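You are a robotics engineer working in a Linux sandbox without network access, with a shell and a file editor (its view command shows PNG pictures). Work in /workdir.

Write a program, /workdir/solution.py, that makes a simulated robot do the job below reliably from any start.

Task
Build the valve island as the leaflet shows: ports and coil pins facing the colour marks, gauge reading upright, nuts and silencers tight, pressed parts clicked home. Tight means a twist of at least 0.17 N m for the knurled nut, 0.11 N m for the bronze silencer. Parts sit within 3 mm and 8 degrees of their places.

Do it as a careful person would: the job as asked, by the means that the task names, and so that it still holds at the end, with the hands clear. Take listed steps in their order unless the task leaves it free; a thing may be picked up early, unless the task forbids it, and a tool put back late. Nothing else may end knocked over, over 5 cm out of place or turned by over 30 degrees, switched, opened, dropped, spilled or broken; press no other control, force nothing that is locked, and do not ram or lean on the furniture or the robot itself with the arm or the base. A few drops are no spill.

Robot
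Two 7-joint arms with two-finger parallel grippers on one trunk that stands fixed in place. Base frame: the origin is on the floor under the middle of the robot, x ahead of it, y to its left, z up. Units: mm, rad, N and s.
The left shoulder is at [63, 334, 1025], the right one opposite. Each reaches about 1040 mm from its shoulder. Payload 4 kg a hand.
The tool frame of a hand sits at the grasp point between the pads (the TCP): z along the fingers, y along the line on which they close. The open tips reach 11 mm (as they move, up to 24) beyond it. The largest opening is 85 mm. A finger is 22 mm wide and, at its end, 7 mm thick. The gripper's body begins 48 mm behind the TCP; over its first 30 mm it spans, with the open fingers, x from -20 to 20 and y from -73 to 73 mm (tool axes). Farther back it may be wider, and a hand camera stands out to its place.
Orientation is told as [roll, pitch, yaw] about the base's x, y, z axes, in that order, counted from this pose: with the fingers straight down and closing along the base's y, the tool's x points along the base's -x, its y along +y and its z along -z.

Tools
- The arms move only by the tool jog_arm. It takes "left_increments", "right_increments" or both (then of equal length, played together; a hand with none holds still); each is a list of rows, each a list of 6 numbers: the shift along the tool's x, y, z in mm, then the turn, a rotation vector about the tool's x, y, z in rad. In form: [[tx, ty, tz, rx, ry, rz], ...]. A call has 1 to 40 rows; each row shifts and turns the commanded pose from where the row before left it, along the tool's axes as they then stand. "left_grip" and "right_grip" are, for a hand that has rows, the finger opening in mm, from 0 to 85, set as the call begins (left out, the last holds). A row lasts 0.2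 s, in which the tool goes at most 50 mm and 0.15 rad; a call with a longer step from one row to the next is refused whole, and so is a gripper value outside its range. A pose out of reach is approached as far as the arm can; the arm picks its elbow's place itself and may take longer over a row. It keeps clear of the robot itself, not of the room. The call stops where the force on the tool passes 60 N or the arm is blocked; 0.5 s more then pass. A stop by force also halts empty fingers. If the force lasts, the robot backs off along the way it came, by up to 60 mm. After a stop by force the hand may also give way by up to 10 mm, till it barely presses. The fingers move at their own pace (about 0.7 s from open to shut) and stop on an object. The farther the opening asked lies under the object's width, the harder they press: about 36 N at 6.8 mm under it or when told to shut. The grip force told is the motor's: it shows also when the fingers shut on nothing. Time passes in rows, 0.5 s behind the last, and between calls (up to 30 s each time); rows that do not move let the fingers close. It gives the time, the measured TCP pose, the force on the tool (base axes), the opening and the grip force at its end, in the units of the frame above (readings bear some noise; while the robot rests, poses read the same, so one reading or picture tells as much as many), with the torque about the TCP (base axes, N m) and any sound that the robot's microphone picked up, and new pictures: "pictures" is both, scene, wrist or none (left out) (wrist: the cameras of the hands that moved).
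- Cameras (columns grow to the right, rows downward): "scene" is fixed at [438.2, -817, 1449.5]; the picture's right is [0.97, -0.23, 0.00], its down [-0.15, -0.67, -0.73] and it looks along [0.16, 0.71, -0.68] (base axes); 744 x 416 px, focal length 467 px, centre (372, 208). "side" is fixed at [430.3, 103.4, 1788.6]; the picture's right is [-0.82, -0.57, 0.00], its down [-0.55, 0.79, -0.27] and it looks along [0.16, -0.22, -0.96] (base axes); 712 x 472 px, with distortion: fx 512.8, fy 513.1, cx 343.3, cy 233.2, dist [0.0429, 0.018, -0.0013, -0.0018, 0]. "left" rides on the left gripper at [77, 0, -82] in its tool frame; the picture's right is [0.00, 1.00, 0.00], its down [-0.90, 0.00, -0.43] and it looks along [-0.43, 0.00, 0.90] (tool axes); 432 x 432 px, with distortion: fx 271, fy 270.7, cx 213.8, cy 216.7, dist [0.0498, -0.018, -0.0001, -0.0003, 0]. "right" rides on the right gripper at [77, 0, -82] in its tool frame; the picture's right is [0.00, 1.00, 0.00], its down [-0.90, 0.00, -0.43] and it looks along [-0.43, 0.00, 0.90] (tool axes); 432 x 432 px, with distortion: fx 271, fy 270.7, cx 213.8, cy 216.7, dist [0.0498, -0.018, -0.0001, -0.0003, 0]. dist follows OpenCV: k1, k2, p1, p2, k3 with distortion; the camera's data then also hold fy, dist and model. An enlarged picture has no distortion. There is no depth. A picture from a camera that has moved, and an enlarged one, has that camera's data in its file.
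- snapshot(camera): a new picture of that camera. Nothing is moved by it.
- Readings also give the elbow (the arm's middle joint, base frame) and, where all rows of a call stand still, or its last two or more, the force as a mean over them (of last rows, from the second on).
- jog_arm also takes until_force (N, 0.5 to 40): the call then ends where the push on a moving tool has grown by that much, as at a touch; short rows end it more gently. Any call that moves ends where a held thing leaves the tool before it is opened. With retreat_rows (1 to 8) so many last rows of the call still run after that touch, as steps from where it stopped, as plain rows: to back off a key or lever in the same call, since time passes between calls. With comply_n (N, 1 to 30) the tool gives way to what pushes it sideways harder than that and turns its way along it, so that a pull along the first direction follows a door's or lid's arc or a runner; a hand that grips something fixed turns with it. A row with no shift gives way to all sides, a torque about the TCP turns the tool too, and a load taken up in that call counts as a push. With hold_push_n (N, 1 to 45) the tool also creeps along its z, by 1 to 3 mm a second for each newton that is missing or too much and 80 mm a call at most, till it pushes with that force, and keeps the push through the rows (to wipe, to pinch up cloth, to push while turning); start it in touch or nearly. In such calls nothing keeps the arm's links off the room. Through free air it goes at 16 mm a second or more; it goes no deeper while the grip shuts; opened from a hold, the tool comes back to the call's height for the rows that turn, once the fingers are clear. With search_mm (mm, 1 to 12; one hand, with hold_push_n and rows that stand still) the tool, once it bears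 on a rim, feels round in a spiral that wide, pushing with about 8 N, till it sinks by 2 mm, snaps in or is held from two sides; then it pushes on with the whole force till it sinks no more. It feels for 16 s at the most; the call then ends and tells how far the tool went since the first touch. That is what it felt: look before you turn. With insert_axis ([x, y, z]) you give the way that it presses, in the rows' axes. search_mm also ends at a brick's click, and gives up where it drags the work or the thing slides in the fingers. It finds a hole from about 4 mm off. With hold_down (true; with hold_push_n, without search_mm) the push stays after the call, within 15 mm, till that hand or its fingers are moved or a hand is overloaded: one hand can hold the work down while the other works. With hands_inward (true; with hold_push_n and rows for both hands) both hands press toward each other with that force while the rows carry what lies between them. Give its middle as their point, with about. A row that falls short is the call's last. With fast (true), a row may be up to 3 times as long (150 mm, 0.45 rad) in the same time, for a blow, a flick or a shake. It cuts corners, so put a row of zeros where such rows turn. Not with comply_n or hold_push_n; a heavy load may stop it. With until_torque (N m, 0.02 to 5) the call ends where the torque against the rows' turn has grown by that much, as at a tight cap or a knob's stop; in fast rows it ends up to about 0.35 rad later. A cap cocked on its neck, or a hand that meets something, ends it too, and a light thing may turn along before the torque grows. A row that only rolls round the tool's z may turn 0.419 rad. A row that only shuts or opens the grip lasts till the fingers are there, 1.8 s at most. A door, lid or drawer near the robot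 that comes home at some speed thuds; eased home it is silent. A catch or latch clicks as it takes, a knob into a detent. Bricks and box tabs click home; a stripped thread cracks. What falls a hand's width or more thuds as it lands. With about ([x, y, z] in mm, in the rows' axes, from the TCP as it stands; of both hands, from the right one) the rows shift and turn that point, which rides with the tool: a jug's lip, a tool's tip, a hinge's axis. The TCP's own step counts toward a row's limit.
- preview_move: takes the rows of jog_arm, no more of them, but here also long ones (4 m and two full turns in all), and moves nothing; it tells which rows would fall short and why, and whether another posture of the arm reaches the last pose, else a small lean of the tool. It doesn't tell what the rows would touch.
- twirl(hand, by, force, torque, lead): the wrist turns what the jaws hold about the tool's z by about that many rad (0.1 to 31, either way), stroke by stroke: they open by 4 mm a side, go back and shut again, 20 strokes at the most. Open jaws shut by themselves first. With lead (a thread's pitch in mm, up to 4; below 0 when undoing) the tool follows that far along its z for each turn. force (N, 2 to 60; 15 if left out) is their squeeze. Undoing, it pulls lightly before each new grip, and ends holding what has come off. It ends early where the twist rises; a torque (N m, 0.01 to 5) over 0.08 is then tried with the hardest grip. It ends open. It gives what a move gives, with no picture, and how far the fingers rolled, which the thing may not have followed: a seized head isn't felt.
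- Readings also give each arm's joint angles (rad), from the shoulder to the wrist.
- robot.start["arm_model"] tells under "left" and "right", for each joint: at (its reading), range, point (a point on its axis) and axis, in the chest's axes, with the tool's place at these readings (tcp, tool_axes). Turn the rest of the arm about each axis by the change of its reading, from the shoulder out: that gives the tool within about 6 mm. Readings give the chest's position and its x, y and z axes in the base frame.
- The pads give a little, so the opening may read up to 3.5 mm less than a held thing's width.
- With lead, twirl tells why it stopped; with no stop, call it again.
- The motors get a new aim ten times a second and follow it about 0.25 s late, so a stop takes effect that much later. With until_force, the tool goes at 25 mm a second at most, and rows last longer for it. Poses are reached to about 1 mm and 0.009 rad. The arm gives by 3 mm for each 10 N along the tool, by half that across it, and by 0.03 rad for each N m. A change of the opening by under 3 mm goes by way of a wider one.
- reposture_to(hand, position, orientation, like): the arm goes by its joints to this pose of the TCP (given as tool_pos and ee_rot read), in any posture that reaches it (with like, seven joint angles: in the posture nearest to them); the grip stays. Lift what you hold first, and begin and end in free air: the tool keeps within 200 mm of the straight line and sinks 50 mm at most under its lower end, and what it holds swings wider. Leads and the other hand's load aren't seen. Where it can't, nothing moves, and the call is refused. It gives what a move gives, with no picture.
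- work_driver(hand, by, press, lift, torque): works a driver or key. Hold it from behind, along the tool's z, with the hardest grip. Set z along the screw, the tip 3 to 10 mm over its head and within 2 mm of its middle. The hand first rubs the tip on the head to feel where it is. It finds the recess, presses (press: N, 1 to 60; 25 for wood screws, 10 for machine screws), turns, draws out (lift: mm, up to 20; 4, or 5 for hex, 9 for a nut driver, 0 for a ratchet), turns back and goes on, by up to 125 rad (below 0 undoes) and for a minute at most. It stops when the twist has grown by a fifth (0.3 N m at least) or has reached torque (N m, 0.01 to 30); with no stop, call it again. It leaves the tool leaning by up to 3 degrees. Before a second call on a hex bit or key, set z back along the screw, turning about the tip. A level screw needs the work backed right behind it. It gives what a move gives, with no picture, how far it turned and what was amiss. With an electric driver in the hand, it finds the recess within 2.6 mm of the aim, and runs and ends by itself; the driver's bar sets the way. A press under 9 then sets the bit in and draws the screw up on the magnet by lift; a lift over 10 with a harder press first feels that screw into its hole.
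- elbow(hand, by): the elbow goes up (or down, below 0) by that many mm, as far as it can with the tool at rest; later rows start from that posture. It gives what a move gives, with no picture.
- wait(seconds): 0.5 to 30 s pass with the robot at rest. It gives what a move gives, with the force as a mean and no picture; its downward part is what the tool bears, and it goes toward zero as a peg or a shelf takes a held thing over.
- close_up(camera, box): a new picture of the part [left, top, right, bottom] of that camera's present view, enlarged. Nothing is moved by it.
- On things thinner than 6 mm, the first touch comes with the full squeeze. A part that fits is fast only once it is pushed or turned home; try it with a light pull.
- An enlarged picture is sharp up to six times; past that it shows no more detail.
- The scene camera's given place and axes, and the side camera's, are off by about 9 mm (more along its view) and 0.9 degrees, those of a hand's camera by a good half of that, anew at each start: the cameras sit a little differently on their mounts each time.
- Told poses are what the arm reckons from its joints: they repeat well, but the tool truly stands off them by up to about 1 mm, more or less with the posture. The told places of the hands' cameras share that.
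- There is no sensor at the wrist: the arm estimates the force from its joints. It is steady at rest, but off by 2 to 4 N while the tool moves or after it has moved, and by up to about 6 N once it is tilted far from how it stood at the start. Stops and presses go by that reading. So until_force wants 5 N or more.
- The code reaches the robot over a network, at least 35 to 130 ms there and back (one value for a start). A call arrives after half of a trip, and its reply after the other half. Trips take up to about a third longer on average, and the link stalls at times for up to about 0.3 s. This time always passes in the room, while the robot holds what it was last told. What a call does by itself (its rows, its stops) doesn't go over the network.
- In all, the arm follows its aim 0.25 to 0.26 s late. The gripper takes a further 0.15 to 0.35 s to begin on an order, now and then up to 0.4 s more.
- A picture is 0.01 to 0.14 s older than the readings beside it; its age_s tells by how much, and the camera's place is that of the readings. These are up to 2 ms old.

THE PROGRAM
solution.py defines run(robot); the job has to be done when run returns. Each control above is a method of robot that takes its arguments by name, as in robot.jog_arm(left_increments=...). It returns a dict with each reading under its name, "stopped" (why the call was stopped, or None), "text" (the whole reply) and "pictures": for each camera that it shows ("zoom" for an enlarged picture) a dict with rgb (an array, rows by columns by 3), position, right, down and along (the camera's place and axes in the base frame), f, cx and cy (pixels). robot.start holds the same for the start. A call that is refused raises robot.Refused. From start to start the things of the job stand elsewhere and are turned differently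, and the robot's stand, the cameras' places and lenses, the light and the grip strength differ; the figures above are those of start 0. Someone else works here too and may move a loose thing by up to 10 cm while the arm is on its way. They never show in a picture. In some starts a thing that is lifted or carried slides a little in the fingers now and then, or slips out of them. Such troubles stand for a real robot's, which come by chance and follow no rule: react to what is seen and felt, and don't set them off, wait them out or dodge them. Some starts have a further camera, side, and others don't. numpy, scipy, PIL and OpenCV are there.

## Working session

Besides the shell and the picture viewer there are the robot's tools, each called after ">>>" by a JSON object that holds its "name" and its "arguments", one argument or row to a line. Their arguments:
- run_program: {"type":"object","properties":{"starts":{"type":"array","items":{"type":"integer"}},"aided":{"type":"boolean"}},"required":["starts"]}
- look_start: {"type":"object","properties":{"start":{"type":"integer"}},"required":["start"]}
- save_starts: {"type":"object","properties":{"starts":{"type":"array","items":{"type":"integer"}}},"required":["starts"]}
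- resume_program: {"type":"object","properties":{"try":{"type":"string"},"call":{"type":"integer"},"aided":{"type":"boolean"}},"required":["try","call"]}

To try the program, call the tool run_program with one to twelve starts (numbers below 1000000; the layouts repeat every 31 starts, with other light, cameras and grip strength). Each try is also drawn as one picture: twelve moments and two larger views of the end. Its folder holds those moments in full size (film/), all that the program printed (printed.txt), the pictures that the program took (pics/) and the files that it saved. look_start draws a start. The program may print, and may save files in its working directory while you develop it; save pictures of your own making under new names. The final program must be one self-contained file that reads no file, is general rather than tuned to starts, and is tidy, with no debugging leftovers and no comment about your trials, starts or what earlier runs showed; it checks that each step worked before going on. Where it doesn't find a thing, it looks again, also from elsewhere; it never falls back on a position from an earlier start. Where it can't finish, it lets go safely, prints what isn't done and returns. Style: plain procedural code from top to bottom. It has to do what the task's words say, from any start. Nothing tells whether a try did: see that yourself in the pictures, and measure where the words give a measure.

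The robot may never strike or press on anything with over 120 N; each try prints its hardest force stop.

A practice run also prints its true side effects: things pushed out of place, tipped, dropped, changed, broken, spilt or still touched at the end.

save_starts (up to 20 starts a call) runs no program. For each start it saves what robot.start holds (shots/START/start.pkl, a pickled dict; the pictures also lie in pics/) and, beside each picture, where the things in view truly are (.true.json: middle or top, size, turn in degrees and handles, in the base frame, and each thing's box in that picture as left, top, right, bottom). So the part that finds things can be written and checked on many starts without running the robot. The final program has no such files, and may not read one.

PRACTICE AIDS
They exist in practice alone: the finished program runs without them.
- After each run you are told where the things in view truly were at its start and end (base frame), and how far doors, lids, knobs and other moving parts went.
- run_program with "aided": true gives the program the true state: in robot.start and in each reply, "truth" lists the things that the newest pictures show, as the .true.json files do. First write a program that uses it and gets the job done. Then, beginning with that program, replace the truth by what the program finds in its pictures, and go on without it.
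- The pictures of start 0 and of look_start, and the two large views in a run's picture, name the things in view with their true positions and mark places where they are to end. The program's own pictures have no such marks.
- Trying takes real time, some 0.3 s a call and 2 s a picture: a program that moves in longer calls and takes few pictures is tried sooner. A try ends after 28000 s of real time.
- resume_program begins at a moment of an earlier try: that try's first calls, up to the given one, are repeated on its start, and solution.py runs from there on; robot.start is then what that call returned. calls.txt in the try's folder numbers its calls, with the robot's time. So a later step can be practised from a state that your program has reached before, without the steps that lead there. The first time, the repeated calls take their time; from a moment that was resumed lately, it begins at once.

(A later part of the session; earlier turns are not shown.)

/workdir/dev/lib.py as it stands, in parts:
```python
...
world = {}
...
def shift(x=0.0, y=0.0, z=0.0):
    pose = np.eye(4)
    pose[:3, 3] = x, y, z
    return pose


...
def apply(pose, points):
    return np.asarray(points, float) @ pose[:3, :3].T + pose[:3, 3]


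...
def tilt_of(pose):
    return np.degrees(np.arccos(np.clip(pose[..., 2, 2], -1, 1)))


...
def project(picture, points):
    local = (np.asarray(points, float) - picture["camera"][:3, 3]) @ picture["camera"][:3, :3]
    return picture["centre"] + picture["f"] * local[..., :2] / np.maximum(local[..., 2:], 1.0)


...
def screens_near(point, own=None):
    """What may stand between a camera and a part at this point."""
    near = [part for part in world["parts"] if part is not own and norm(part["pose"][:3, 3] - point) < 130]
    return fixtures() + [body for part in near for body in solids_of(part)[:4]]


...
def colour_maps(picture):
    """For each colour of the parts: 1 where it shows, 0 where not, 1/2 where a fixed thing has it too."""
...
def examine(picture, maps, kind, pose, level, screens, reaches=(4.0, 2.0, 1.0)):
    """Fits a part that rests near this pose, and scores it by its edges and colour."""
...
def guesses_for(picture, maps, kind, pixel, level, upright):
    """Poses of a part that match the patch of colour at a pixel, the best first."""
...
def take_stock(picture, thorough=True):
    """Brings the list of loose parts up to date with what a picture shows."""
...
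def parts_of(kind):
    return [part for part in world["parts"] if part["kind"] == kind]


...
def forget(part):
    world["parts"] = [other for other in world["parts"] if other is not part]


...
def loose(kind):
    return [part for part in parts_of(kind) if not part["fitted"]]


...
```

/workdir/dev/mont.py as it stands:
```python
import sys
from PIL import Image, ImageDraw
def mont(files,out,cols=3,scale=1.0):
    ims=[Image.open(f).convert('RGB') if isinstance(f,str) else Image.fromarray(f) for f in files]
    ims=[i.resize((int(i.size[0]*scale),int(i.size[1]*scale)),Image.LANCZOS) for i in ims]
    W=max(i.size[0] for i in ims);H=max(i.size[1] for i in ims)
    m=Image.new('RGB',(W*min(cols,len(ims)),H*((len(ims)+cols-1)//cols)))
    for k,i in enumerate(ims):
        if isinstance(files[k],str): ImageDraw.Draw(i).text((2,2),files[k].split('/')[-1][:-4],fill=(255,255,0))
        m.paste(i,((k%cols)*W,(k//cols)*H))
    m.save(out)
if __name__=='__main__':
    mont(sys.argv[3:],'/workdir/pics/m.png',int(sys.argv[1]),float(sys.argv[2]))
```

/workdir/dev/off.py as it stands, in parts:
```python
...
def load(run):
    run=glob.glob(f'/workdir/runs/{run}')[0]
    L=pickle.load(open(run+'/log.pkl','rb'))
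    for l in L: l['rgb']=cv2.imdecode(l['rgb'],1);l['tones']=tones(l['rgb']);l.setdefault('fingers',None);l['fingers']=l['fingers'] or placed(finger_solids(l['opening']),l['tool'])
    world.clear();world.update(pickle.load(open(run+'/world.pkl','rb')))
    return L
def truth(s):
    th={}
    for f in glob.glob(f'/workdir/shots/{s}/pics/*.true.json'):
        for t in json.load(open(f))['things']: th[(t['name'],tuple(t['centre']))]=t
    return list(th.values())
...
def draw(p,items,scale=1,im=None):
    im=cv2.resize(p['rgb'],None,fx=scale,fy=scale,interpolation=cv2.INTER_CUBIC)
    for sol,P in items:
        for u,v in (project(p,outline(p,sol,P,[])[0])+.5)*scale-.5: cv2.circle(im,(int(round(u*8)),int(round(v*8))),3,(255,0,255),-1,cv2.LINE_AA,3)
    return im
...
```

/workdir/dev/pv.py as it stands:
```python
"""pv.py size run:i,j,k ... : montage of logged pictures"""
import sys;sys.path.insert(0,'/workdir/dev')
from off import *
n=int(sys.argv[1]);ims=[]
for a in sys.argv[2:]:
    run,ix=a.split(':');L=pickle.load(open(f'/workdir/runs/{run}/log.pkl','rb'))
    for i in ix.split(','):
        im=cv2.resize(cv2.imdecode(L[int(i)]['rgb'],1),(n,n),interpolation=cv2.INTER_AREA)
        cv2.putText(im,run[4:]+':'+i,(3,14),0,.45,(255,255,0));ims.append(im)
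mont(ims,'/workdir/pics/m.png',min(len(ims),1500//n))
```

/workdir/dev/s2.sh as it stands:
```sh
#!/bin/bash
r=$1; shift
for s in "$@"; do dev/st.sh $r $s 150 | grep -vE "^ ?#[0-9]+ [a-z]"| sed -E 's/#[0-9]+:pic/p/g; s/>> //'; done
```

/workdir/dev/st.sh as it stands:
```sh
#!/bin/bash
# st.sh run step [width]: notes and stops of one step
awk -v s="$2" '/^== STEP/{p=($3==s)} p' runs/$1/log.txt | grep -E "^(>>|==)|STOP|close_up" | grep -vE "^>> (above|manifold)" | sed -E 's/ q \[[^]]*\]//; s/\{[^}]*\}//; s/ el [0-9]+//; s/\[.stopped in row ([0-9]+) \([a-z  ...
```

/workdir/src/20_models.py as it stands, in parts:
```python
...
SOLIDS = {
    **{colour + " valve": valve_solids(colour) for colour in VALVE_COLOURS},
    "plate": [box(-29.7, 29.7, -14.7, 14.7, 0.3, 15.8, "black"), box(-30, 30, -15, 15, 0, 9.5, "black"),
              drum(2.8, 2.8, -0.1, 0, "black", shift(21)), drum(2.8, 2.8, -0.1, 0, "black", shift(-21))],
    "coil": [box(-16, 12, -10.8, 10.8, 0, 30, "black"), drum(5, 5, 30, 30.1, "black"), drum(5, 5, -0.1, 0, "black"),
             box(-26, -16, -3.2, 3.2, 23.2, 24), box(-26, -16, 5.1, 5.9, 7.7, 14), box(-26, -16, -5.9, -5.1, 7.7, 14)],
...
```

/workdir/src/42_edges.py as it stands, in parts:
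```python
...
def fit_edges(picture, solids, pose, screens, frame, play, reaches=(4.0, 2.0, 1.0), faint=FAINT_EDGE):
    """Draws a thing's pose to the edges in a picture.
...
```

```bash
cd /workdir && python3 dev/pv.py 420 016_start42:90,91,93 && cat src/50_finding.py
```

```text
# ---------------------------------------------------------------- finding the things

LEAST_SCORE = 0.22
SURE_SCORE = 0.34
DBG=0


def find_leaflet(pictures):
    """The leaflet's pose: where its white margin stands out most from what is round it."""
    foot = [[[0, y, z] for z in (5, -3)] for y in range(-200, 201, 20)]
    sides = [[[0, side * y, z] for y in (207.5, 212.5)] for side in (-1, 1) for z in range(8, 70, 6)]
    pictures = [picture for picture in pictures if apply(inv(world["bench"]), picture["camera"][:3, 3])[0] > -100]
    best = world["bench"] @ shift(100, -52, -MANIFOLD_HEIGHT)
    for pairs, spans, step in ((foot, (51, 0, 75), 3), (foot + sides, (3, 160, 3), 3),
                               (foot + sides, (6, 6, 12), 3), (foot + sides, (3, 3, 3), 1)):
        xs, ys, angles = (np.arange(-span, span + 1, step) for span in spans)
        poses = [best @ shift(x, y) @ turn("z", angle / 5) for x in xs for y in ys for angle in angles]
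        points = np.array([apply(pose @ turn("y", LEAFLET_LEAN), pairs) for pose in poses])
        contrast = np.zeros(len(poses))
        for picture in pictures:
            inside, outside = (sample(picture["tones"].mean(2), project(picture, points[:, :, k])) for k in (0, 1))
            contrast += np.sum(np.clip(inside - outside, -1, 3) * (inside * outside > 10), 1)
        best = poses[contrast.argmax()]
    return best @ turn("y", LEAFLET_LEAN)


def fixtures():
    return placed([MANIFOLD, BLOCK], world["bench"]) + placed([LEAFLET], world["leaflet"])


def screens_near(point, own=None):
    """What may stand between a camera and a part at this point."""
    near = [part for part in world["parts"] if part is not own and norm(part["pose"][:3, 3] - point) < 130]
    return fixtures() + [body for part in near for body in solids_of(part)[:4]]


def solids_of(part):
    return placed(SOLIDS[part["kind"]], part["pose"])


def colour_maps(picture):
    """For each colour of the parts: 1 where it shows, 0 where not, 1/2 where a fixed thing has it too."""
    bench, leaflet = world["bench"], world["leaflet"]
    fingers = silhouette(picture, picture["fingers"], 7)
    pale = silhouette(picture, fixtures() + placed([LEAFLET_FOOT], leaflet), 2)
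    elsewhere = ~silhouette(picture, placed([BENCH], bench))
    elsewhere = cv2.dilate(elsewhere.astype(np.uint8), disc(5)) > 0
    printed = silhouette(picture, placed([LEAFLET_PRINT], leaflet))
    marks, rings, gaskets = (silhouette(picture, placed(solids, bench), 2) for solids in MANIFOLD_PAINTED)
    known = {"black": marks | gaskets | fingers, "blue": marks | rings}

    rgb = picture["tones"] ** 2
    bare = ~(fingers | pale | elsewhere)
    rgb = rgb / np.median(rgb[bare] if bare.sum() > 2000 else rgb[~fingers], 0) * np.float32([0.96, 1.0, 1.06])
    hue, saturation, value = cv2.split(cv2.cvtColor(rgb, cv2.COLOR_RGB2HSV))
    bare = np.float32(bare & (saturation < 0.25) & (value > 0.7) & (value < 1.8))
    value /= (cv2.blur(value * bare, (91, 91)) + 0.02) / (cv2.blur(bare, (91, 91)) + 0.02)
    shows = {"white": (value > 1.22) & (saturation < 0.2),
             "red": (abs(wrapped(hue)) < 16) & (saturation > 0.35),
             "bronze": (hue > 18) & (hue < 40) & (saturation > 0.25),
             "yellow": (hue >= 40) & (hue < 70) & (saturation > 0.2),
             "green": (hue > 110) & (hue < 175) & (saturation > 0.27),
             "blue": (hue > 205) & (hue < 240) & (saturation > 0.35),
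             "black": np.clip((0.72 - value) / 0.33, 0, 1.1) * (saturation < 0.3)}
    known["white"] = pale & ~rimmed_discs(value, picture["f"] / (picture["camera"][2, 3] - BENCH_HEIGHT - 50))
    return {colour: np.float32(mask * np.where(known.get(colour, marks) | printed | elsewhere, 0.5, 1))
            for colour, mask in shows.items()}


def rimmed_discs(value, scale):
    """Where a dark rim parts a pale disc of the dial's size from its surroundings."""
    pale = np.uint8((value > 1.1) & (value > 0.8 * cv2.dilate(value, disc(3))))
    mask = np.zeros_like(pale)
    for contour in cv2.findContours(pale, cv2.RETR_LIST, cv2.CHAIN_APPROX_SIMPLE)[0]:
        hull = cv2.convexHull(contour)
        radius = cv2.minEnclosingCircle(hull)[1]
        if 14 < radius / scale < 24 and cv2.contourArea(hull) > 2.5 * radius ** 2:
            cv2.fillConvexPoly(mask, hull, 1)
    return cv2.dilate(mask, disc(1)) > 0


def settled(kind, pose, level):
    """The pose raised or lowered till the part rests on a level."""
    return shift(z=level - apply(pose, corners_of(SOLIDS[kind]))[:, 2].min()) @ pose


def attitudes(kind, upright, step=12):
    """The ways in which a part can stand, or else lie or lean."""
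    if upright:
        tilts = [np.eye(4)]
    elif kind in ROUND:
        tilts = [turn("y", angle) for angle in ((90, 180) if kind == "nut" else (30, 60, 90, 180))]
    else:
        tilts = [turn("x", 90), turn("x", -90), turn("y", 90)] + [turn("x", 180)] * (kind in ("coil", "plate"))
    return [turn("z", heading) @ tilt for tilt in tilts
            for heading in ([0] if kind in ROUND and abs(tilt[2, 2]) > 0.99 else range(0, 360, step))]


def key_colour(kind, pose):
    return "black" if kind == "gauge" and tilt_of(pose) > 75 else KEY_COLOUR[kind]


def stencil(window, kind, pose):
    """1 where the part shows its key colour and -1 round that, scaled so that a full match sums to 1."""
    mask = np.zeros(window["rgb"].shape[:2], np.uint8)
    for body in sorted(placed(SOLIDS[kind], pose), key=lambda body: body["corners"][:, 2].mean()):
        hull = cv2.convexHull(np.round(16 * project(window, body["corners"])).astype(np.int32))
        cv2.fillConvexPoly(mask, hull, int(body["colour"] == key_colour(kind, pose)), cv2.LINE_8, 4)
    ring = cv2.dilate(mask, np.ones((5, 5), np.uint8)) - mask
    return np.float32(mask / max(mask.sum(), 100) - 0.6 * ring / max(ring.sum(), 1))


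def window_on(picture, point, half):
    """A square of the picture round a point, at one pixel to the mm."""
    f = apply(inv(picture["camera"]), point)[2]
    window = {"camera": picture["camera"], "f": f, "centre": np.zeros(2), "rgb": grid(half, half, 1)}
    window["centre"] = half - project(window, point)
    window["pixels"] = picture["centre"] + (window["rgb"][..., 1::-1] + half - window["centre"]) * picture["f"] / f
    return window


def shows_dial(kind, pose):
    return kind == "gauge" and tilt_of(pose) < 45


def read_needle(picture, pose):
    """The gauge's pose, turned about its stem as its red needle shows."""
    angles = np.radians(np.arange(360))[:, None]
    radii = np.arange(4.0, 13.0, 0.5)
    dial = np.dstack([radii * np.cos(angles), radii * np.sin(angles), np.full((360, len(radii)), DIAL_HEIGHT)])
    redness = (sample(picture["tones"], project(picture, apply(pose, dial))) @ [1, -0.55, -0.55]).mean(1)
    redness = sum(np.roll(redness, step) * (6 - abs(step)) for step in range(-5, 6))
    return pose @ turn("z", redness.argmax() - NEEDLE_HEADING)


def may_stand_in_hole(kind, pose):
    return kind in STEM_LENGTH and tilt_of(pose) < 45 and pose[2, 3] > BENCH_HEIGHT + 3


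def examine(picture, maps, kind, pose, level, screens, reaches=(4.0, 2.0, 1.0)):
    """Fits a part that rests near this pose, and scores it by its edges and colour."""
    sway = 10 * (kind in ROUND and 10 < tilt_of(pose) < 80)
    sunk = may_stand_in_hole(kind, pose)
    pose, edges, share = fit_edges(picture, SOLIDS[kind], pose, screens, shift(*apply(pose, middle_of(kind))),
                                   [6, 6, 4 * sunk, sway, sway, 12], reaches)
    level = max(pose[2, 3], BENCH_HEIGHT + 4) if sunk else level
    if kind in ROUND:
        heading = np.degrees(np.arctan2(pose[1, 2], pose[0, 2])) if abs(pose[2, 2]) < 0.999 else 0
        pose = shift(*pose[:3, 3]) @ turn("z", heading) @ turn("y", tilt_of(pose))
    pose = settled(kind, pose, level)
    if shows_dial(kind, pose):
        pose = read_needle(picture, pose)
    window = window_on(picture, apply(pose, middle_of(kind)), 45)
    colour = float(np.sum(stencil(window, kind, pose) * sample(maps[key_colour(kind, pose)], window["pixels"])))
    return {"kind": kind, "pose": pose, "level": level, "score": edges * max(colour, 0), "share": share,
            "range": window["f"], "fitted": False, "edges": edges, "dbg": (edges, colour)}


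def guesses_for(picture, maps, kind, pixel, level, upright):
    """Poses of a part that match the patch of colour at a pixel, the best first."""
    point = on_level(picture, pixel, level + (middle_of(kind)[2] if upright else 15))
    half = 42 if kind == "plate" or "valve" in kind else 28
    small, large = window_on(picture, point, half), window_on(picture, point, half + 24)
    patches = {colour: sample(maps[colour], large["pixels"]) for colour in maps}
    guesses = []
    for attitude in attitudes(kind, upright):
        pose = settled(kind, attitude, level)
        middle = apply(pose, middle_of(kind))
        pose = shift(*on_level(picture, pixel, middle[2]) - middle) @ pose
        middle = apply(pose, middle_of(kind))
        scores = cv2.matchTemplate(patches[key_colour(kind, pose)], stencil(small, kind, pose), cv2.TM_CCORR)
        _, score, _, corner = cv2.minMaxLoc(scores)
        guesses.append((score, shift(*on_level(large, project(small, middle) + corner, middle[2]) - middle) @ pose))
    guesses.sort(key=lambda guess: -guess[0])
    return [pose for score, pose in guesses[:12 if upright else 40] if score > max(0.35, 0.75 * guesses[0][0])]


def top_under(point):
    """The level of the manifold, block or bench under a point."""
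    return max([BENCH_HEIGHT] + [body["corners"][:, 2].max() for body in fixtures()[:2]
                                 if (body["normals"][:4] @ point < body["offsets"][:4]).all()])


def identify(picture, maps, kinds, pixel, upright):
    """The part that best explains a patch of colour."""
    tops = {top_under(on_level(picture, pixel, BENCH_HEIGHT + height)) for height in (35, 50)} - {BENCH_HEIGHT}
    screens = picture["fingers"] + screens_near(on_level(picture, pixel, BENCH_HEIGHT))
    rough = [examine(picture, maps, kind, pose, level, screens, (3.0,)) for kind in kinds
             for level in {BENCH_HEIGHT, *tops, *(top - upright * STEM_LENGTH.get(kind, 0) for top in tops)}
             for pose in guesses_for(picture, maps, kind, pixel, level, upright)]
    rough = [part for part in rough if part["share"] > 0.5 and part["level"] > top_under(part["pose"][:3, 3]) - 18]
    rough.sort(key=lambda part: -part["score"])
    found = [examine(picture, maps, part["kind"], part["pose"], part["level"], screens) for part in rough[:4]]
    found = [part for part in found if upright or tilt_of(part["pose"]) > 12]
    return max(found, key=lambda part: part["score"], default={"score": 0.0})


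def worth(part):
    """How far a sighting can be trusted."""
    return part["score"] * part["share"] / np.sqrt(part["range"])


def take_stock(picture, thorough=True):
    """Brings the list of loose parts up to date with what a picture shows."""
    maps = colour_maps(picture)
    doubted = []
    for part in [part for part in world["parts"] if not part["fitted"]]:
        screens = picture["fingers"] + screens_near(part["pose"][:3, 3], part)
        if outline(picture, SOLIDS[part["kind"]], part["pose"], screens)[2] > 0.75 * part["share"]:
            seen = examine(picture, maps, part["kind"], part["pose"], part["level"], screens)
            if seen["score"] > SURE_SCORE and seen["edges"] > 0.5:
                if worth(seen) > 0.9 * worth(part) or norm(centre_of(seen) - centre_of(part)) > 4:
                    part.update(seen)
            elif seen["edges"] < 0.5 and (seen["range"] < 1.3 * part["range"] or seen["score"] < 0.3 * LEAST_SCORE):
                forget(part)
                doubted += [max(part, seen, key=worth)] * (seen["score"] > LEAST_SCORE or seen["edges"] > 0.4)
    add_new_parts(picture, maps, thorough)
    for part in doubted:
        rivals = [other for other in world["parts"] if norm(centre_of(part) - centre_of(other)) < 20]
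        if all(worth(part) > worth(other) for other in rivals):
            for other in rivals:
                forget(other)
            world["parts"].append(part)
    for kind in SOLIDS:
        ranked = sorted(parts_of(kind), key=lambda part: -part["score"])
        for part in ranked[COUNT[kind]:]:
            if part["score"] < SURE_SCORE:
                forget(part)


def parts_of(kind):
    return [part for part in world["parts"] if part["kind"] == kind]


def add_new_parts(picture, maps, thorough):
    """Explains the patches of colour that no known part accounts for."""
    explained = silhouette(picture, [body for part in world["parts"] for body in solids_of(part)], 4)
    border = np.pad(np.zeros(np.subtract(explained.shape, 24), bool), 12, constant_values=True)
    blind = silhouette(picture, picture["fingers"], 10) | border
    blur = 4 * picture["f"] / (picture["camera"][2, 3] - BENCH_HEIGHT)
    for colour in maps:
        kinds = [kind for kind in SOLIDS if KEY_COLOUR[kind] == colour]
        fresh = maps[colour] ** 2 * ~explained
        seeds = (cv2.GaussianBlur(fresh, (0, 0), blur) - 0.6 * cv2.blur(fresh, (int(14 * blur),) * 2)) * ~blind
        while seeds.max() > 0.35:
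            maps[colour][explained] = np.minimum(maps[colour][explained], 0.25)
            pixel = cv2.minMaxLoc(seeds)[3]
            cv2.circle(seeds, pixel, int(5 * blur), 0, -1)
            part = identify(picture, maps, kinds, pixel, True)
            if thorough and part["score"] < 0.45:
                lacking = [kind for kind in kinds + ["gauge"] * (colour == "black")
                           if sum(other["score"] > SURE_SCORE for other in parts_of(kind)) < COUNT[kind]]
                lying = identify(picture, maps, lacking, pixel, False)
                part = lying if lying["score"] > 1.15 * part["score"] else part
            if DBG: print('   seed', colour, pixel, part["score"] and (part["kind"], round(part["score"], 2), np.round(part["dbg"], 2), round(part["share"], 2), round(tilt_of(part["pose"]))))
            if part["score"] > LEAST_SCORE:
                world["parts"].append(part)
                explained |= silhouette(picture, solids_of(part), 4)
                seeds[explained] = 0


def centre_of(part):
    return apply(part["pose"], middle_of(part["kind"]))


def forget(part):
    world["parts"] = [other for other in world["parts"] if other is not part]
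```

View /workdir/pics/m.png

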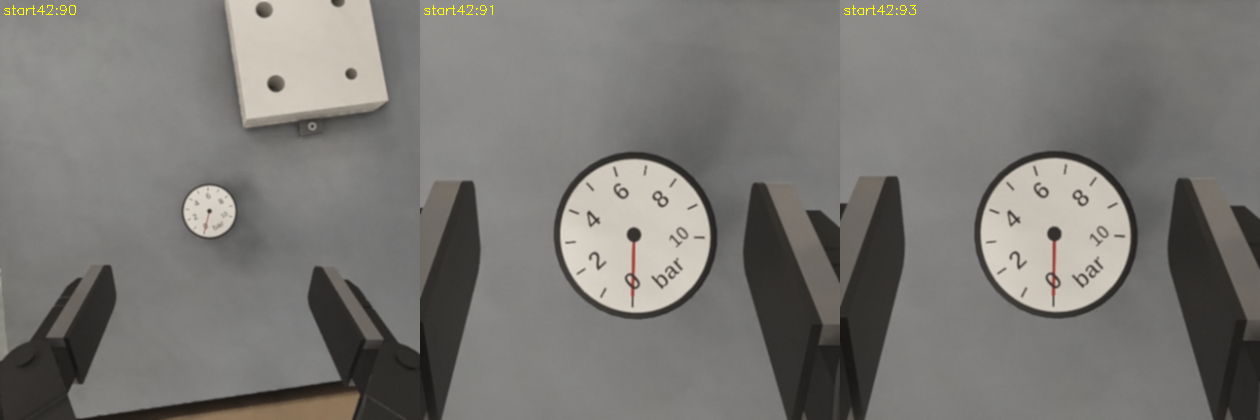

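```bash
cd /workdir && cat dev/off.py | head -50; cat > dev/t42.py <<'E'
import sys; sys.path.insert(0,'dev')
from off import *
import lib
from lib import *
L=load('016_start42')
def show(tag):
    for p in parts_of('gauge'): print(tag,p['pose'][:3,3].round(1),round(tilt_of(p['pose'])),{k:np.round(p[k],2) for k in('score','share','range','edges','level')})
for i in range(12,26):
    world.update(pickle.loads(L[i]['state'])); show((i,L[i]['tag']))
for i in (89,90):
    world.update(pickle.loads(L[i]['state'])); show((i,L[i]['tag']))
pic=L[90]
part=parts_of('gauge')[0]; maps=colour_maps(pic); screens=pic['fingers']+screens_near(part['pose'][:3,3],part)
s=examine(pic,maps,'gauge',part['pose'],part['level'],screens); print(s['dbg'],s['share'],s['range'],tilt_of(s['pose']),s['pose'][:3,3])
forget(part); take_stock(pic); show('fresh')
E
python3 dev/t42.py
```

```text
import sys,pickle,glob,json,time;sys.path.insert(0,'/workdir/dev')
from lib import *
import lib
from mont import mont
np.set_printoptions(suppress=True,precision=2,linewidth=200)
def load(run):
    run=glob.glob(f'/workdir/runs/{run}')[0]
    L=pickle.load(open(run+'/log.pkl','rb'))
    for l in L: l['rgb']=cv2.imdecode(l['rgb'],1);l['tones']=tones(l['rgb']);l.setdefault('fingers',None);l['fingers']=l['fingers'] or placed(finger_solids(l['opening']),l['tool'])
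    world.clear();world.update(pickle.load(open(run+'/world.pkl','rb')))
    return L
def truth(s):
    th={}
    for f in glob.glob(f'/workdir/shots/{s}/pics/*.true.json'):
        for t in json.load(open(f))['things']: th[(t['name'],tuple(t['centre']))]=t
    return list(th.values())
def tri(*o):
    A=np.zeros((3,3));b=np.zeros(3)
    for p,u,v in o:
        C=p['camera'];d=unit(C[:3,:3]@np.r_[(np.array([u,v])-p['centre'])/p['f'],1]);M=np.eye(3)-np.outer(d,d);A+=M;b+=M@C[:3,3]
    return np.linalg.solve(A,b)

def draw(p,items,scale=1,im=None):
    im=cv2.resize(p['rgb'],None,fx=scale,fy=scale,interpolation=cv2.INTER_CUBIC)
    for sol,P in items:
        for u,v in (project(p,outline(p,sol,P,[])[0])+.5)*scale-.5: cv2.circle(im,(int(round(u*8)),int(round(v*8))),3,(255,0,255),-1,cv2.LINE_AA,3)
    return im
NAMES={'solenoid coil':'coil','knurled nut':'nut','blanking plate':'plate','bronze silencer':'silencer','air coupling':'coupling'}
def tpose(t):
    k=NAMES.get(t['name'],t['name'])
    return k,shift(t['centre'][0],t['centre'][1],t['foot_top_z'][0])@turn('z',t['yaw']+90)@shift(4 if 'valve' in k else 7 if k=='coil' else 0)
(21, 'look_at') [ 579.8 -528.7  740. ] 0 {'score': np.float64(0.47), 'share': np.float64(1.0), 'range': np.float64(279.45), 'edges': np.float64(0.51), 'level': np.float64(740.0)}
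(22, 'pick_up') [ 579.8 -528.7  740. ] 0 {'score': np.float64(0.47), 'share': np.float64(1.0), 'range': np.float64(279.45), 'edges': np.float64(0.51), 'level': np.float64(740.0)}
(23, 'lead_in') [ 579.8 -528.7  740. ] 0 {'score': np.float64(0.47), 'share': np.float64(1.0), 'range': np.float64(279.45), 'edges': np.float64(0.51), 'level': np.float64(740.0)}
(24, 'look_at') [ 579.8 -528.7  740. ] 0 {'score': np.float64(0.47), 'share': np.float64(1.0), 'range': np.float64(279.45), 'edges': np.float64(0.51), 'level': np.float64(740.0)}
(25, 'look_at') [ 579.8 -528.7  740. ] 0 {'score': np.float64(0.47), 'share': np.float64(1.0), 'range': np.float64(279.45), 'edges': np.float64(0.51), 'level': np.float64(740.0)}
(89, 'look_at') [ 579.8 -528.7  740. ] 0 {'score': np.float64(0.47), 'share': np.float64(1.0), 'range': np.float64(279.45), 'edges': np.float64(0.51), 'level': np.float64(740.0)}
(90, 'look_at') [ 579.8 -528.7  740. ] 0 {'score': np.float64(0.47), 'share': np.float64(1.0), 'range': np.float64(279.45), 'edges': np.float64(0.51), 'level': np.float64(740.0)}
(0.4867451093498947, 0.8742626309394836) 1.0 199.48427714996717 7.14726346845359e-05 [ 579.39 -528.74  740.  ]
fresh [ 580.9 -513.   741.6] 24 {'score': np.float64(0.55), 'share': np.float64(1.0), 'range': np.float64(200.76), 'edges': np.float64(0.64), 'level': np.float64(740.0)}
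```

```bash
cd /workdir && cat src/42_edges.py; cat > dev/t42.py <<'E'
import sys; sys.path.insert(0,'dev')
from off import *
L=load('016_start42')
world.update(pickle.loads(L[90]['state']))
P=parts_of('gauge')[0]['pose']
ims=[]
for i in (90,91,95,97):
    pic=L[i]
    pose,e,s=fit_edges(pic,SOLIDS['gauge'],P,pic['fingers'],shift(*apply(P,[0,0,30])),[5,5,0,0,0,0],(4,2,1))
    pose2,e2,s=fit_edges(pic,SOLIDS['gauge'],pose,pic['fingers'],shift(*apply(P,[0,0,30])),[5,5,10,10,10,0],(4,2,1))
    print(i,pose[:3,3],round(e,2),'|',pose2[:3,3],round(tilt_of(pose2),1),round(e2,2))
    im=draw(pic,[(SOLIDS['gauge'],pose)],2); c=(2*project(pic,apply(pose,[0,0,40]))).astype(int); r=int(2*28*pic['f']/apply(inv(pic['camera']),apply(pose,[0,0,40]))[2])
    ims.append(cv2.resize(im[c[1]-r:c[1]+r,c[0]-r:c[0]+r],(400,400)))
cv2.imwrite('pics/m.png',np.hstack(ims)[...,::-1])
E
python3 dev/t42.py; grep -h "confirm gauge" runs/01[46]_*/log.txt | awk '{printf "%s ",$4}'
```

```text
def silhouette(picture, solids, grow=0):
    """The pixels that the solids cover."""
    mask = np.zeros(picture["rgb"].shape[:2], np.uint8)
    for body in solids:
        corners = body["corners"]
        depth = apply(inv(picture["camera"]), corners)[:, 2] - 10
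        if depth.min() < 0:
            cuts = [a + (b - a) * da / (da - db) for a, da in zip(corners, depth) if da > 0
                    for b, db in zip(corners, depth) if db < 0]
            corners = np.vstack([corners[depth > 0], *cuts])
        if len(corners):
            hull = cv2.convexHull(np.round(16 * project(picture, corners)).astype(np.int32))
            cv2.fillConvexPoly(mask, hull, 1, cv2.LINE_8, 4)
    return cv2.dilate(mask, disc(grow)) > 0


def disc(radius):
    return (norm(grid(int(radius), int(radius), 1), axis=2) <= radius + 0.3).astype(np.uint8)


def outline(picture, solids, pose, screens):
    """Points of the edges that show, the edges' directions, and the share that no screen hides."""
    eye = apply(inv(pose), picture["camera"][:3, 3])
    edges = np.vstack([body["edges"] for body in solids])
    first, second = (np.sum((eye - edges[:, :3]) * edges[:, k:k + 3], 1) > 0 for k in (6, 9))
    edges = edges[(first != second) | (first & (edges[:, 12] == 0))]
    edges = edges[~hidden(edges[:, :3], eye, solids)]
    points = apply(pose, edges[:, :3])
    pixels = project(picture, points)
    shows = (pixels > 3).all(1) & (pixels < len(picture["rgb"]) - 4).all(1)
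    shows &= ~hidden(points + 3 * unit(picture["camera"][:3, 3] - points), picture["camera"][:3, 3], screens, -1.5)
    return points[shows], edges[shows, 3:6] @ pose[:3, :3].T, shows.mean()


def fit_edges(picture, solids, pose, screens, frame, play, reaches=(4.0, 2.0, 1.0), faint=FAINT_EDGE):
    """Draws a thing's pose to the edges in a picture.

    'play' is how far it may shift along and turn about the frame's axes (mm, degrees). Gives the
    pose, the share of its edges that the picture bears out, and the share that is in view.
    """
    stiffness = np.diag(1 / np.maximum(np.r_[play[:3], np.radians(play[3:])], 1e-4) ** 2)
    pixel = apply(inv(picture["camera"]), frame[:3, 3])[2] / picture["f"]
    step = max(pixel / 2, 0.15)
    guess, change, score, share = pose, np.zeros(6), 0.0, 0.0
    for reach in reaches:
        points, directions, share = outline(picture, solids, pose, screens)
        if len(points) < 15:
            return guess, 0.0, share
        pixels = project(picture, points)
        along = (project(picture, points + 0.1 * directions) - pixels) * 10 * pixel
        across = unit(along)[:, ::-1] * [1, -1]
        offsets = step * np.arange(-int(2 * reach / step) - 9, int(2 * reach / step) + 10)
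        profiles = sample(picture["tones"], pixels[:, None] + across[:, None] * offsets[:, None] / pixel)
        slopes = norm(profiles[:, 4:] - profiles[:, :-4], axis=2)
        before, slopes, after = slopes[:, :-2], slopes[:, 1:-1], slopes[:, 2:]
        peaks = (slopes > before) & (slopes >= after)
        offsets = offsets[3:-3] + peaks * step * (after - before) / (4 * slopes - 2 * before - 2 * after + 1e-6)
        sharp = slopes - cv2.erode(slopes, np.ones((1, 13), np.uint8))
        grain = np.median(sharp[peaks]) if peaks.any() else 0
        strength = peaks * sharp ** 2 / (sharp ** 2 + np.clip(5 * grain, faint, FAINT_EDGE) ** 2)
        rates = np.stack([np.sum((project(picture, apply(frame @ twist(nudge) @ inv(frame), points)) - pixels)
                                 * across, 1) for nudge in 1e-3 * np.eye(6)], 1) * 1e3 * pixel
        lengths, begun = norm(along, axis=1), change
        for width in np.geomspace(reach, max(reach * 0.4, 0.7 * pixel), 6):
            misses = offsets - (rates @ (change - begun))[:, None]
            votes = strength * np.exp(-0.5 * (misses / width) ** 2)
            weights = votes * (lengths / (votes.sum(1) + 0.3))[:, None] / (0.5 + width) ** 2
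            change = change + np.linalg.solve((rates.T * weights.sum(1)) @ rates + stiffness,
                                              rates.T @ np.sum(weights * misses, 1) - stiffness @ change)
        pose = frame @ twist(change) @ inv(frame) @ guess
        score = float(votes.max(1) @ lengths / lengths.sum())
    return pose, score, share
90 [ 579.39 -528.74  740.  ] 0.49 | [ 580.25 -529.7   745.69] 1.3 0.83
91 [ 579.59 -528.55  740.  ] 0.88 | [ 579.79 -528.33  741.44] 0.2 0.97
95 [ 579.49 -528.53  740.  ] 0.88 | [ 579.12 -527.93  741.38] 0.9 0.96
97 [ 579.44 -528.    740.  ] 0.84 | [ 578.91 -527.86  740.87] 1.1 0.9
0.93 0.02 0.81 0.88 0.6 0.86 0.9 0.83 0.81 0.89 0.82 0.3 0.33 0.29 0.35 0.39 0.86 0.83 
```

View /workdir/pics/m.png

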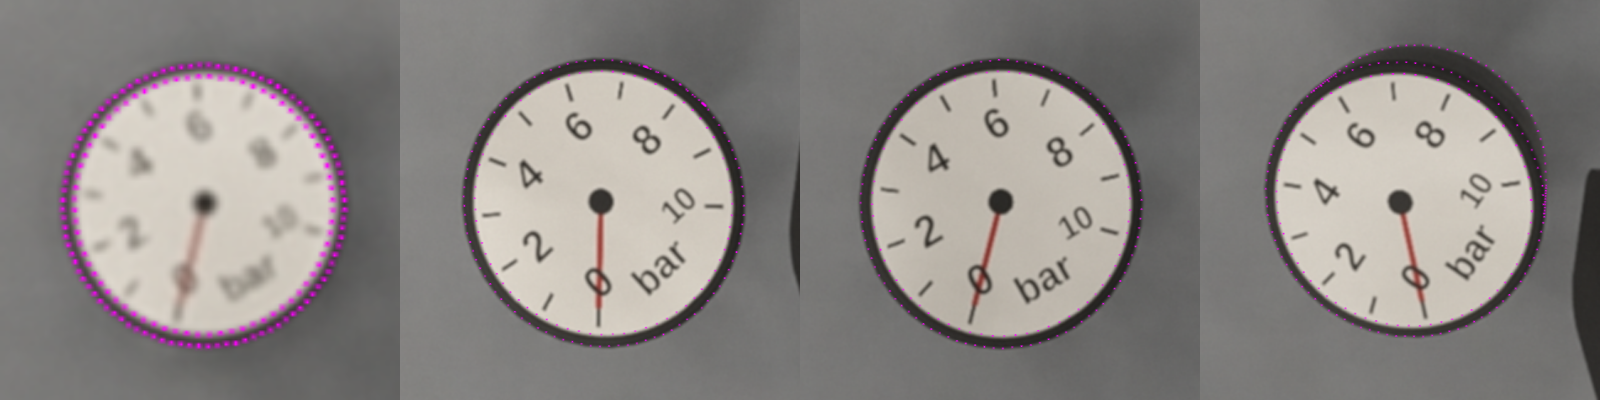

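```bash
cd /workdir && ls runs/016_start35; grep -H "left the tool" runs/0*/log.txt | sed -E 's/runs.//; s/.log.txt//; s/ q \[[^]]*\]//; s/F \[.*el [0-9]+//; s/the held thing.*//' | cut -c1-200; dev/s2.sh 016_start39 14 | head -5;  python3 dev/pv.py 420 016_start39:$(dev/st.sh 016_start39 14 | grep -o "pic[0-9]*" | head -3 | tr -d 'pic' | paste -sd,)
```

```text
calls.txt
film
film.png
log.pkl
log.txt
pics
printed.txt
snap.pkl
solution.py
world.pkl
012_start1:  #232 carry/travel/move {'left': 9} t 357.6 [713.0, 74.8, 887.1] -10/29  STOP ['stopped in row 7 (left hand): 
012_start1:  #513 carry/travel/move {'right': 17} t 869.2 [726.8, -281.6, 846.3] -51/17  STOP ['stopped in row 7 (right hand): 
013_start3:  #593 carry/travel/move {'right': 7} t 1153.9 [621.1, -88.0, 839.0] 1/10  STOP ['stopped in row 7 (right hand): 
013_start3:  #606 carry/travel/move {'right': 7} t 1182.7 [626.0, -87.2, 839.6] 5/10  STOP ['stopped in row 6 (right hand): 
013_start3:  #619 carry/travel/move {'right': 7} t 1211.9 [627.4, -88.1, 840.8] 5/10  STOP ['stopped in row 6 (right hand): 
013_start3:  #632 carry/travel/move {'right': 7} t 1240.7 [626.0, -88.4, 839.0] 3/10  STOP ['stopped in row 6 (right hand): 
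013_start3:  #645 carry/travel/move {'right': 7} t 1270.5 [626.2, -87.7, 840.1] 5/10  STOP ['stopped in row 6 (right hand): 
013_start3:  #658 carry/travel/move {'right': 7} t 1300.1 [624.5, -87.6, 838.8] 4/10  STOP ['stopped in row 6 (right hand): 
013_start3:  #671 carry/travel/move {'right': 7} t 1326.3 [624.5, -88.0, 838.4] 4/10  STOP ['stopped in row 6 (right hand): 
013_start3:  #684 carry/travel/move {'right': 7} t 1353.1 [626.3, -89.8, 839.2] 3/10  STOP ['stopped in row 6 (right hand): 
013_start3:  #697 carry/travel/move {'right': 7} t 1379.6 [626.6, -89.2, 839.2] 5/10  STOP ['stopped in row 6 (right hand): 
013_start3:  #710 carry/travel/move {'right': 7} t 1407.6 [626.3, -87.2, 840.0] 5/10  STOP ['stopped in row 6 (right hand): 
013_start3:  #723 carry/travel/move {'right': 7} t 1435.3 [623.6, -86.5, 839.9] 4/10  STOP ['stopped in row 6 (right hand): 
013_start8:  #285 carry/travel/move {'right': 19} t 560.8 [676.6, -352.1, 895.6] -13/30  STOP ['heard: thud', 'stopped in row 10 (right hand): 
013_start8:  #518 carry/travel/move {'right': 4} t 1157.2 [659.9, -191.2, 845.8] -3/50  STOP ['stopped in row 4 (right hand): 
016_start31:  #260 carry/travel/move {'left': 17} t 459.0 [648.2, 89.0, 886.1] -39/27  STOP ['stopped in row 9 (left hand): 
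016_start35:  #357 carry/travel/move {'right': 17} t 666.0 [718.7, -246.6, 895.4] 35/29  STOP ['heard: thud, thud', 'stopped in row 11 (right hand): 
== STEP 14 silencer call 434 t 804.0 real 1818 parts 17
p77 LEG silencer right c7.4 w20 o34/34 82/-8>60/20 [ 739.65 -300.18 748.02] tilt28 score0.41
p78 confirm silencer 0.45 0.65 [ 2.79 -1.84 -0.59]
p79 LEG silencer right c6.4 w20 o29/34 77/22>80/50 [ 740.89 -301.97 747.43] tilt28 score0.41
p80 confirm silencer 0.38 0.94 [-2.82 0.56 -0.66]
```

View /workdir/pics/m.png

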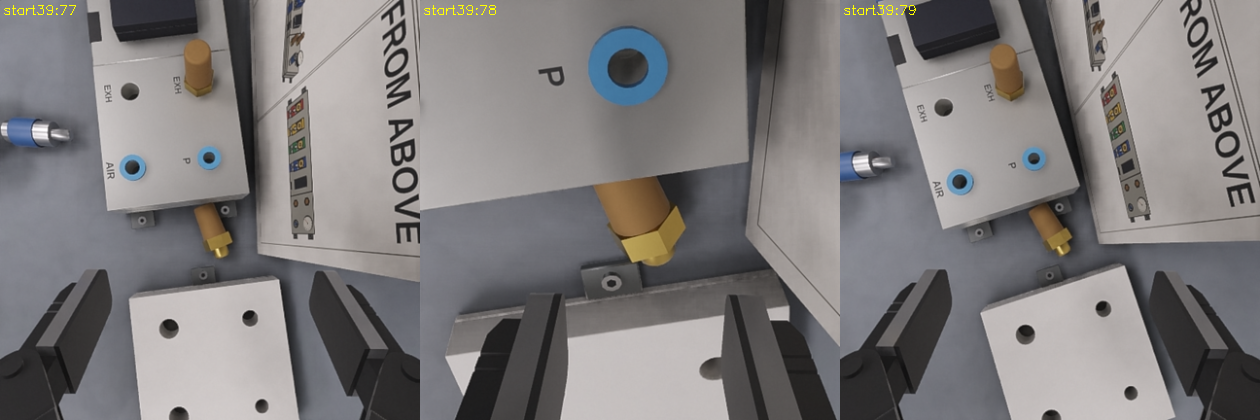

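```bash
cd /workdir && cat > dev/t39.py <<'E'
import sys; sys.path.insert(0,'dev')
from off import *
L=load('016_start39')
print([(t['centre'],t['size'],t.get('yaw')) for t in truth(8) if 'silencer' in t['name']])
ims=[]
for i in (77,79,80,81):
    world.update(pickle.loads(L[i]['state']))
    pic=L[i]; part=loose('silencer')[0]; forget(part); maps=colour_maps(pic)
    c=np.array([742,-290,750.]); pixel=project(pic,c)
    screens=pic['fingers']+screens_near(c)
    G=guesses_for(pic,maps,'silencer',pixel,740,False)
    R=[examine(pic,maps,'silencer',g,740,screens,(3.0,)) for g in G]
    R.sort(key=lambda p:-p['score'])
    F=[examine(pic,maps,'silencer',p['pose'],p['level'],screens) for p in R]
    hd=lambda P:round(np.degrees(np.arctan2(P[1,2],P[0,2])))
    print(i,L[i]['tag'],len(G),[(round(tilt_of(p['pose'])),hd(p['pose']),round(p['score'],2),round(f['score'],2)) for p,f in list(zip(R,F))[:7]])
    f=max((f for f in F if tilt_of(f['pose'])>80),key=lambda p:p['score'],default=F[0]); print('   lying',np.round(f['dbg'],2),hd(f['pose']),f['pose'][:3,3],f['share'])
    im=draw(pic,[(SOLIDS['silencer'],f['pose'])],4); cc=(4*project(pic,c)).astype(int); r=int(4*32*pic['f']/apply(inv(pic['camera']),c)[2])
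    ims.append(cv2.resize(im[max(cc[1]-r,0):cc[1]+r,max(cc[0]-r,0):cc[0]+r],(400,400)))
cv2.imwrite('pics/m.png',np.hstack(ims)[...,::-1])
E
python3 dev/t39.py 2>&1 | sed 's/np.float64//g'
```

```text
[([847.0, -473.0, 762.0], [20.0, 23.0, 44.0], 153.0), ([740.0, -299.0, 751.0], [20.0, 23.0, 44.0], 14.0)]
77 look_at 36 [(90, 107, 0.64, 0.56), (90, -78, 0.63, 0.46), (90, 104, 0.63, 0.55), (90, -78, 0.62, 0.46), (27, -86, 0.59, 0.34), (71, 105, 0.56, 0.6), (29, -84, 0.56, 0.33)]
   lying [0.66 0.9 ] 103 [ 744.72 -318.57  749.9 ] 0.9239766081871345
79 look_at 39 [(28, -86, 0.62, 0.41), (90, 109, 0.62, 0.43), (37, 106, 0.61, 0.2), (29, -84, 0.61, 0.41), (90, 104, 0.6, 0.43), (59, -82, 0.59, 0.47), (59, -81, 0.59, 0.46)]
   lying [0.71 0.89] -77 [ 732.   -260.83  750.6 ] 0.19298245614035087
80 pick_up 33 [(61, -80, 0.63, 0.58), (33, 103, 0.6, 0.42), (90, -83, 0.59, 0.0), (32, 103, 0.59, 0.4), (23, -80, 0.58, 0.42), (27, -80, 0.57, 0.42), (31, 98, 0.57, 0.35)]
   lying [0.53 0.88] 103 [ 744.54 -319.81  750.6 ] 0.40236686390532544
81 look_at 37 [(27, -95, 0.58, 0.33), (20, 105, 0.57, 0.28), (31, -90, 0.57, 0.33), (90, 103, 0.56, 0.42), (31, 104, 0.55, 0.23), (34, -88, 0.53, 0.32), (90, 108, 0.53, 0.42)]
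   lying [0.49 0.91] 104 [ 744.91 -317.92  749.32] 0.437125748502994
```

View /workdir/pics/m.png

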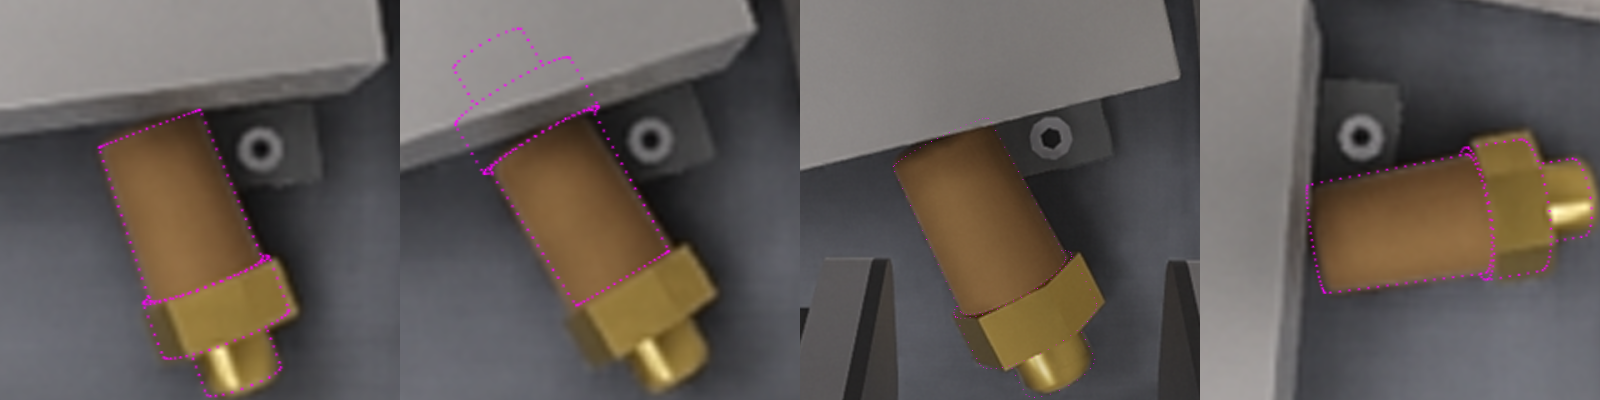

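```bash
cd /workdir && cat dev/ed.py src/40_pictures.py && sed -n '/^def solid/,$p' src/10_geometry.py && cat dev/mkres.py
```

```text
def rep(p,*pairs):
    p='/workdir/'+p;s=open(p).read()
    for a,b in zip(pairs[::2],pairs[1::2]):
        assert s.count(a)==1,(s.count(a),a)
        s=s.replace(a,b)
    open(p,'w').write(s)
def func(p,name,new):
    import re
    p='/workdir/'+p;s=open(p).read()
    m=re.search(r'^def '+name+r'\(.*?(?=\n\n\n|\Z)',s,re.S|re.M);assert m,name
    s=s[:m.start()]+new.strip('\n')+s[m.end():]
    open(p,'w').write(re.sub(r'\n{4,}','\n\n\n',s).strip('\n')+'\n')
# ---------------------------------------------------------------- pictures

FAINT_EDGE = 0.6        # a step in tone that counts as half an edge


def tones(rgb):
    """The picture smoothed and evenly exposed, with its dark tones spread."""
    return np.sqrt(cv2.GaussianBlur(np.float32(rgb * (120 / max(np.median(rgb), 1))), (0, 0), 0.7))


def photograph(hand, point=None, radius=0.0):
    """A picture from a hand's camera: its whole view, or enlarged round a point."""
    lens = world["lens"][hand]
    size = lens["rgb"].shape[0]
    frame = [0, 0, size, size]
    if point is not None:
        x, y, z = apply(inv(tool_pose(hand) @ CAMERA_MOUNT @ world["mount error"][hand]), point)
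        half = np.clip(lens["f"] * radius / z, size / 12, size / 2)
        u, v = np.clip([lens["cx"] + lens["f"] * x / z, lens["cy"] + lens["f"] * y / z], half, size - half)
        frame = [int(u - half), int(v - half), int(u - half) + int(2 * half), int(v - half) + int(2 * half)]
    shot = command("close_up", camera=hand, box=frame)["pictures"]["zoom"]
    told = shift(*shot["position"])
    told[:3, :3] = np.c_[shot["right"], shot["down"], shot["along"]]
    return {"rgb": shot["rgb"], "f": shot["f"], "centre": np.array([shot["cx"], shot["cy"]]) - 0.5,
            "tones": tones(shot["rgb"]), "told": told, "camera": told @ world["mount error"][hand],
            "tool": tool_pose(hand), "fingers": placed(finger_solids(reading(hand, "width")), tool_pose(hand))}


def project(picture, points):
    local = (np.asarray(points, float) - picture["camera"][:3, 3]) @ picture["camera"][:3, :3]
    return picture["centre"] + picture["f"] * local[..., :2] / np.maximum(local[..., 2:], 1.0)


def on_level(picture, pixels, z):
    """Where the rays through pixels meet a level plane."""
    flat = (np.asarray(pixels, float) - picture["centre"]) / picture["f"]
    rays = np.concatenate([flat, np.ones_like(flat[..., :1])], -1) @ picture["camera"][:3, :3].T
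    eye = picture["camera"][:3, 3]
    return eye + rays * (z - eye[2]) / rays[..., 2:]


def sample(image, pixels):
    pixels = pixels.astype(np.float32)
    return cv2.remap(image, pixels[..., 0], pixels[..., 1], cv2.INTER_LINEAR)


def grid(half_x, half_y, step):
    """Points of the plane z = 0, with x along the rows and y along the columns."""
    x, y = np.meshgrid(np.arange(-half_x, half_x + step / 2, step),
                       np.arange(-half_y, half_y + step / 2, step), indexing="ij")
    return np.dstack([x, y, np.zeros_like(x)])


def best_match(image, pattern):
    """How well the pattern fits at best, and how many rows and columns off the middle it does."""
    scores = np.nan_to_num(cv2.matchTemplate(image, pattern, cv2.TM_CCOEFF_NORMED))
    inner = scores[1:-1, 1:-1]
    i, j = np.add(np.unravel_index(inner.argmax(), inner.shape), 1)
    offset = []
    for (a, b, c), index, size in ((scores[i - 1:i + 2, j], i, scores.shape[0]),
                                   (scores[i, j - 1:j + 2], j, scores.shape[1])):
        offset.append(index - (size - 1) / 2 + np.clip((c - a) / (4 * b - 2 * a - 2 * c + 1e-9), -1, 1))
    return float(scores[i, j]), np.array(offset)
def solid(lower, upper, colour, smooth=False):
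    """The convex body between two rings of corners, with points sampled along its edges."""
    n = len(lower)
    corners = np.vstack([lower, upper])
    ahead = np.roll(np.arange(n), -1)
    axis = upper.mean(0) - lower.mean(0)
    normals = unit(np.vstack([np.cross(lower[ahead] - lower, upper - lower), -axis, axis]))
    offsets = np.sum(normals * np.vstack([lower, lower[0], upper[0]]), 1)
    samples = []
    for i, j in enumerate(ahead):
        for a, b, other, soft in ((i, j, n, False), (n + i, n + j, n + 1, False), (j, n + j, j, smooth)):
            edge = corners[b] - corners[a]
            count = int(np.ceil(norm(edge) / 1.5 - 0.2))
            for k in range(count):
                samples.append(np.r_[corners[a] + edge * (k + 0.5) / count, unit(edge),
                                     normals[i], normals[other], soft])
    return {"corners": corners, "normals": normals, "offsets": offsets, "colour": colour,
            "edges": np.array(samples)}


def box(x0, x1, y0, y1, z0, z1, colour=None):
    ring = np.array([[x0, y0, 0], [x1, y0, 0], [x1, y1, 0], [x0, y1, 0]], float)
    return solid(ring + [0, 0, z0], ring + [0, 0, z1], colour)


def drum(r0, r1, z0, z1, colour=None, at=np.eye(4), sides=24):
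    """A cylinder or cone about the z axis of the pose 'at'."""
    angles = np.arange(sides) * 2 * np.pi / sides
    ring = np.c_[np.cos(angles), np.sin(angles), np.zeros(sides)]
    return solid(apply(at, ring * r0 + [0, 0, z0]), apply(at, ring * r1 + [0, 0, z1]), colour, sides > 6)


def placed(solids, pose):
    """The solids' corners and faces once they stand at a pose."""
    result = []
    for body in solids:
        normals = body["normals"] @ pose[:3, :3].T
        result.append({"corners": apply(pose, body["corners"]), "normals": normals,
                       "offsets": body["offsets"] + normals @ pose[:3, 3], "colour": body["colour"]})
    return result


def moved(body, offset):
    """A solid shifted by an offset, edges and all."""
    return {**placed([body], shift(*offset))[0], "edges": body["edges"] + np.r_[offset, np.zeros(10)]}


def corners_of(solids):
    return np.vstack([body["corners"] for body in solids])


def tilt_of(pose):
    return np.degrees(np.arccos(np.clip(pose[..., 2, 2], -1, 1)))


def hidden(points, eye, solids, shrink=0.2):
    """Which points one of the solids hides from the eye."""
    result = np.zeros(len(points), bool)
    for body in solids:
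        outside = points @ body["normals"].T - body["offsets"] + shrink
        rate = (eye - points) @ body["normals"].T + 1e-9
        crossing = -outside / rate
        enters = np.where(rate < 0, crossing, 0).max(1)
        leaves = np.where(rate > 0, crossing, 1).min(1)
        result |= enters < leaves
    return result
"""mkres.py run step [extra dev files]: build a solution.py that resumes at a step"""
import sys,pickle,base64,zlib,subprocess
run,step=sys.argv[1],int(sys.argv[2])
call,st,lens=pickle.load(open(f'/workdir/runs/{run}/snap.pkl','rb'))[step]
if '--leaflet' in sys.argv:
    sys.argv.remove('--leaflet');sys.path.insert(0,'/workdir/dev');import off
    L=off.load(run);w=pickle.loads(st);w['leaflet']=off.find_leaflet([l for l in L if l['tag']=='survey_views'][:8]);st=pickle.dumps(w)
blob=base64.b64encode(zlib.compress(pickle.dumps((st,lens)))).decode()
open('/workdir/dev/res.py','w').write(f'''import base64,zlib
_st,_lens=pickle.loads(zlib.decompress(base64.b64decode("{blob}")))
def get_bearings():
    world.update(pickle.loads(_st));world['lens']=_lens;_N[0]={call};map_terrain()
def bring_forward(): pass
_ds2=do_step
def do_step(kind,place):
    if STEPS.index((kind,place))>={step}: _ds2(kind,place)
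_run2=run
def run(robot):
    robot.start.setdefault('pictures',{{}});_run2(robot)
''')
subprocess.run(['/workdir/mk.sh','dev/res.py']+sys.argv[3:]);print('call',call)
```

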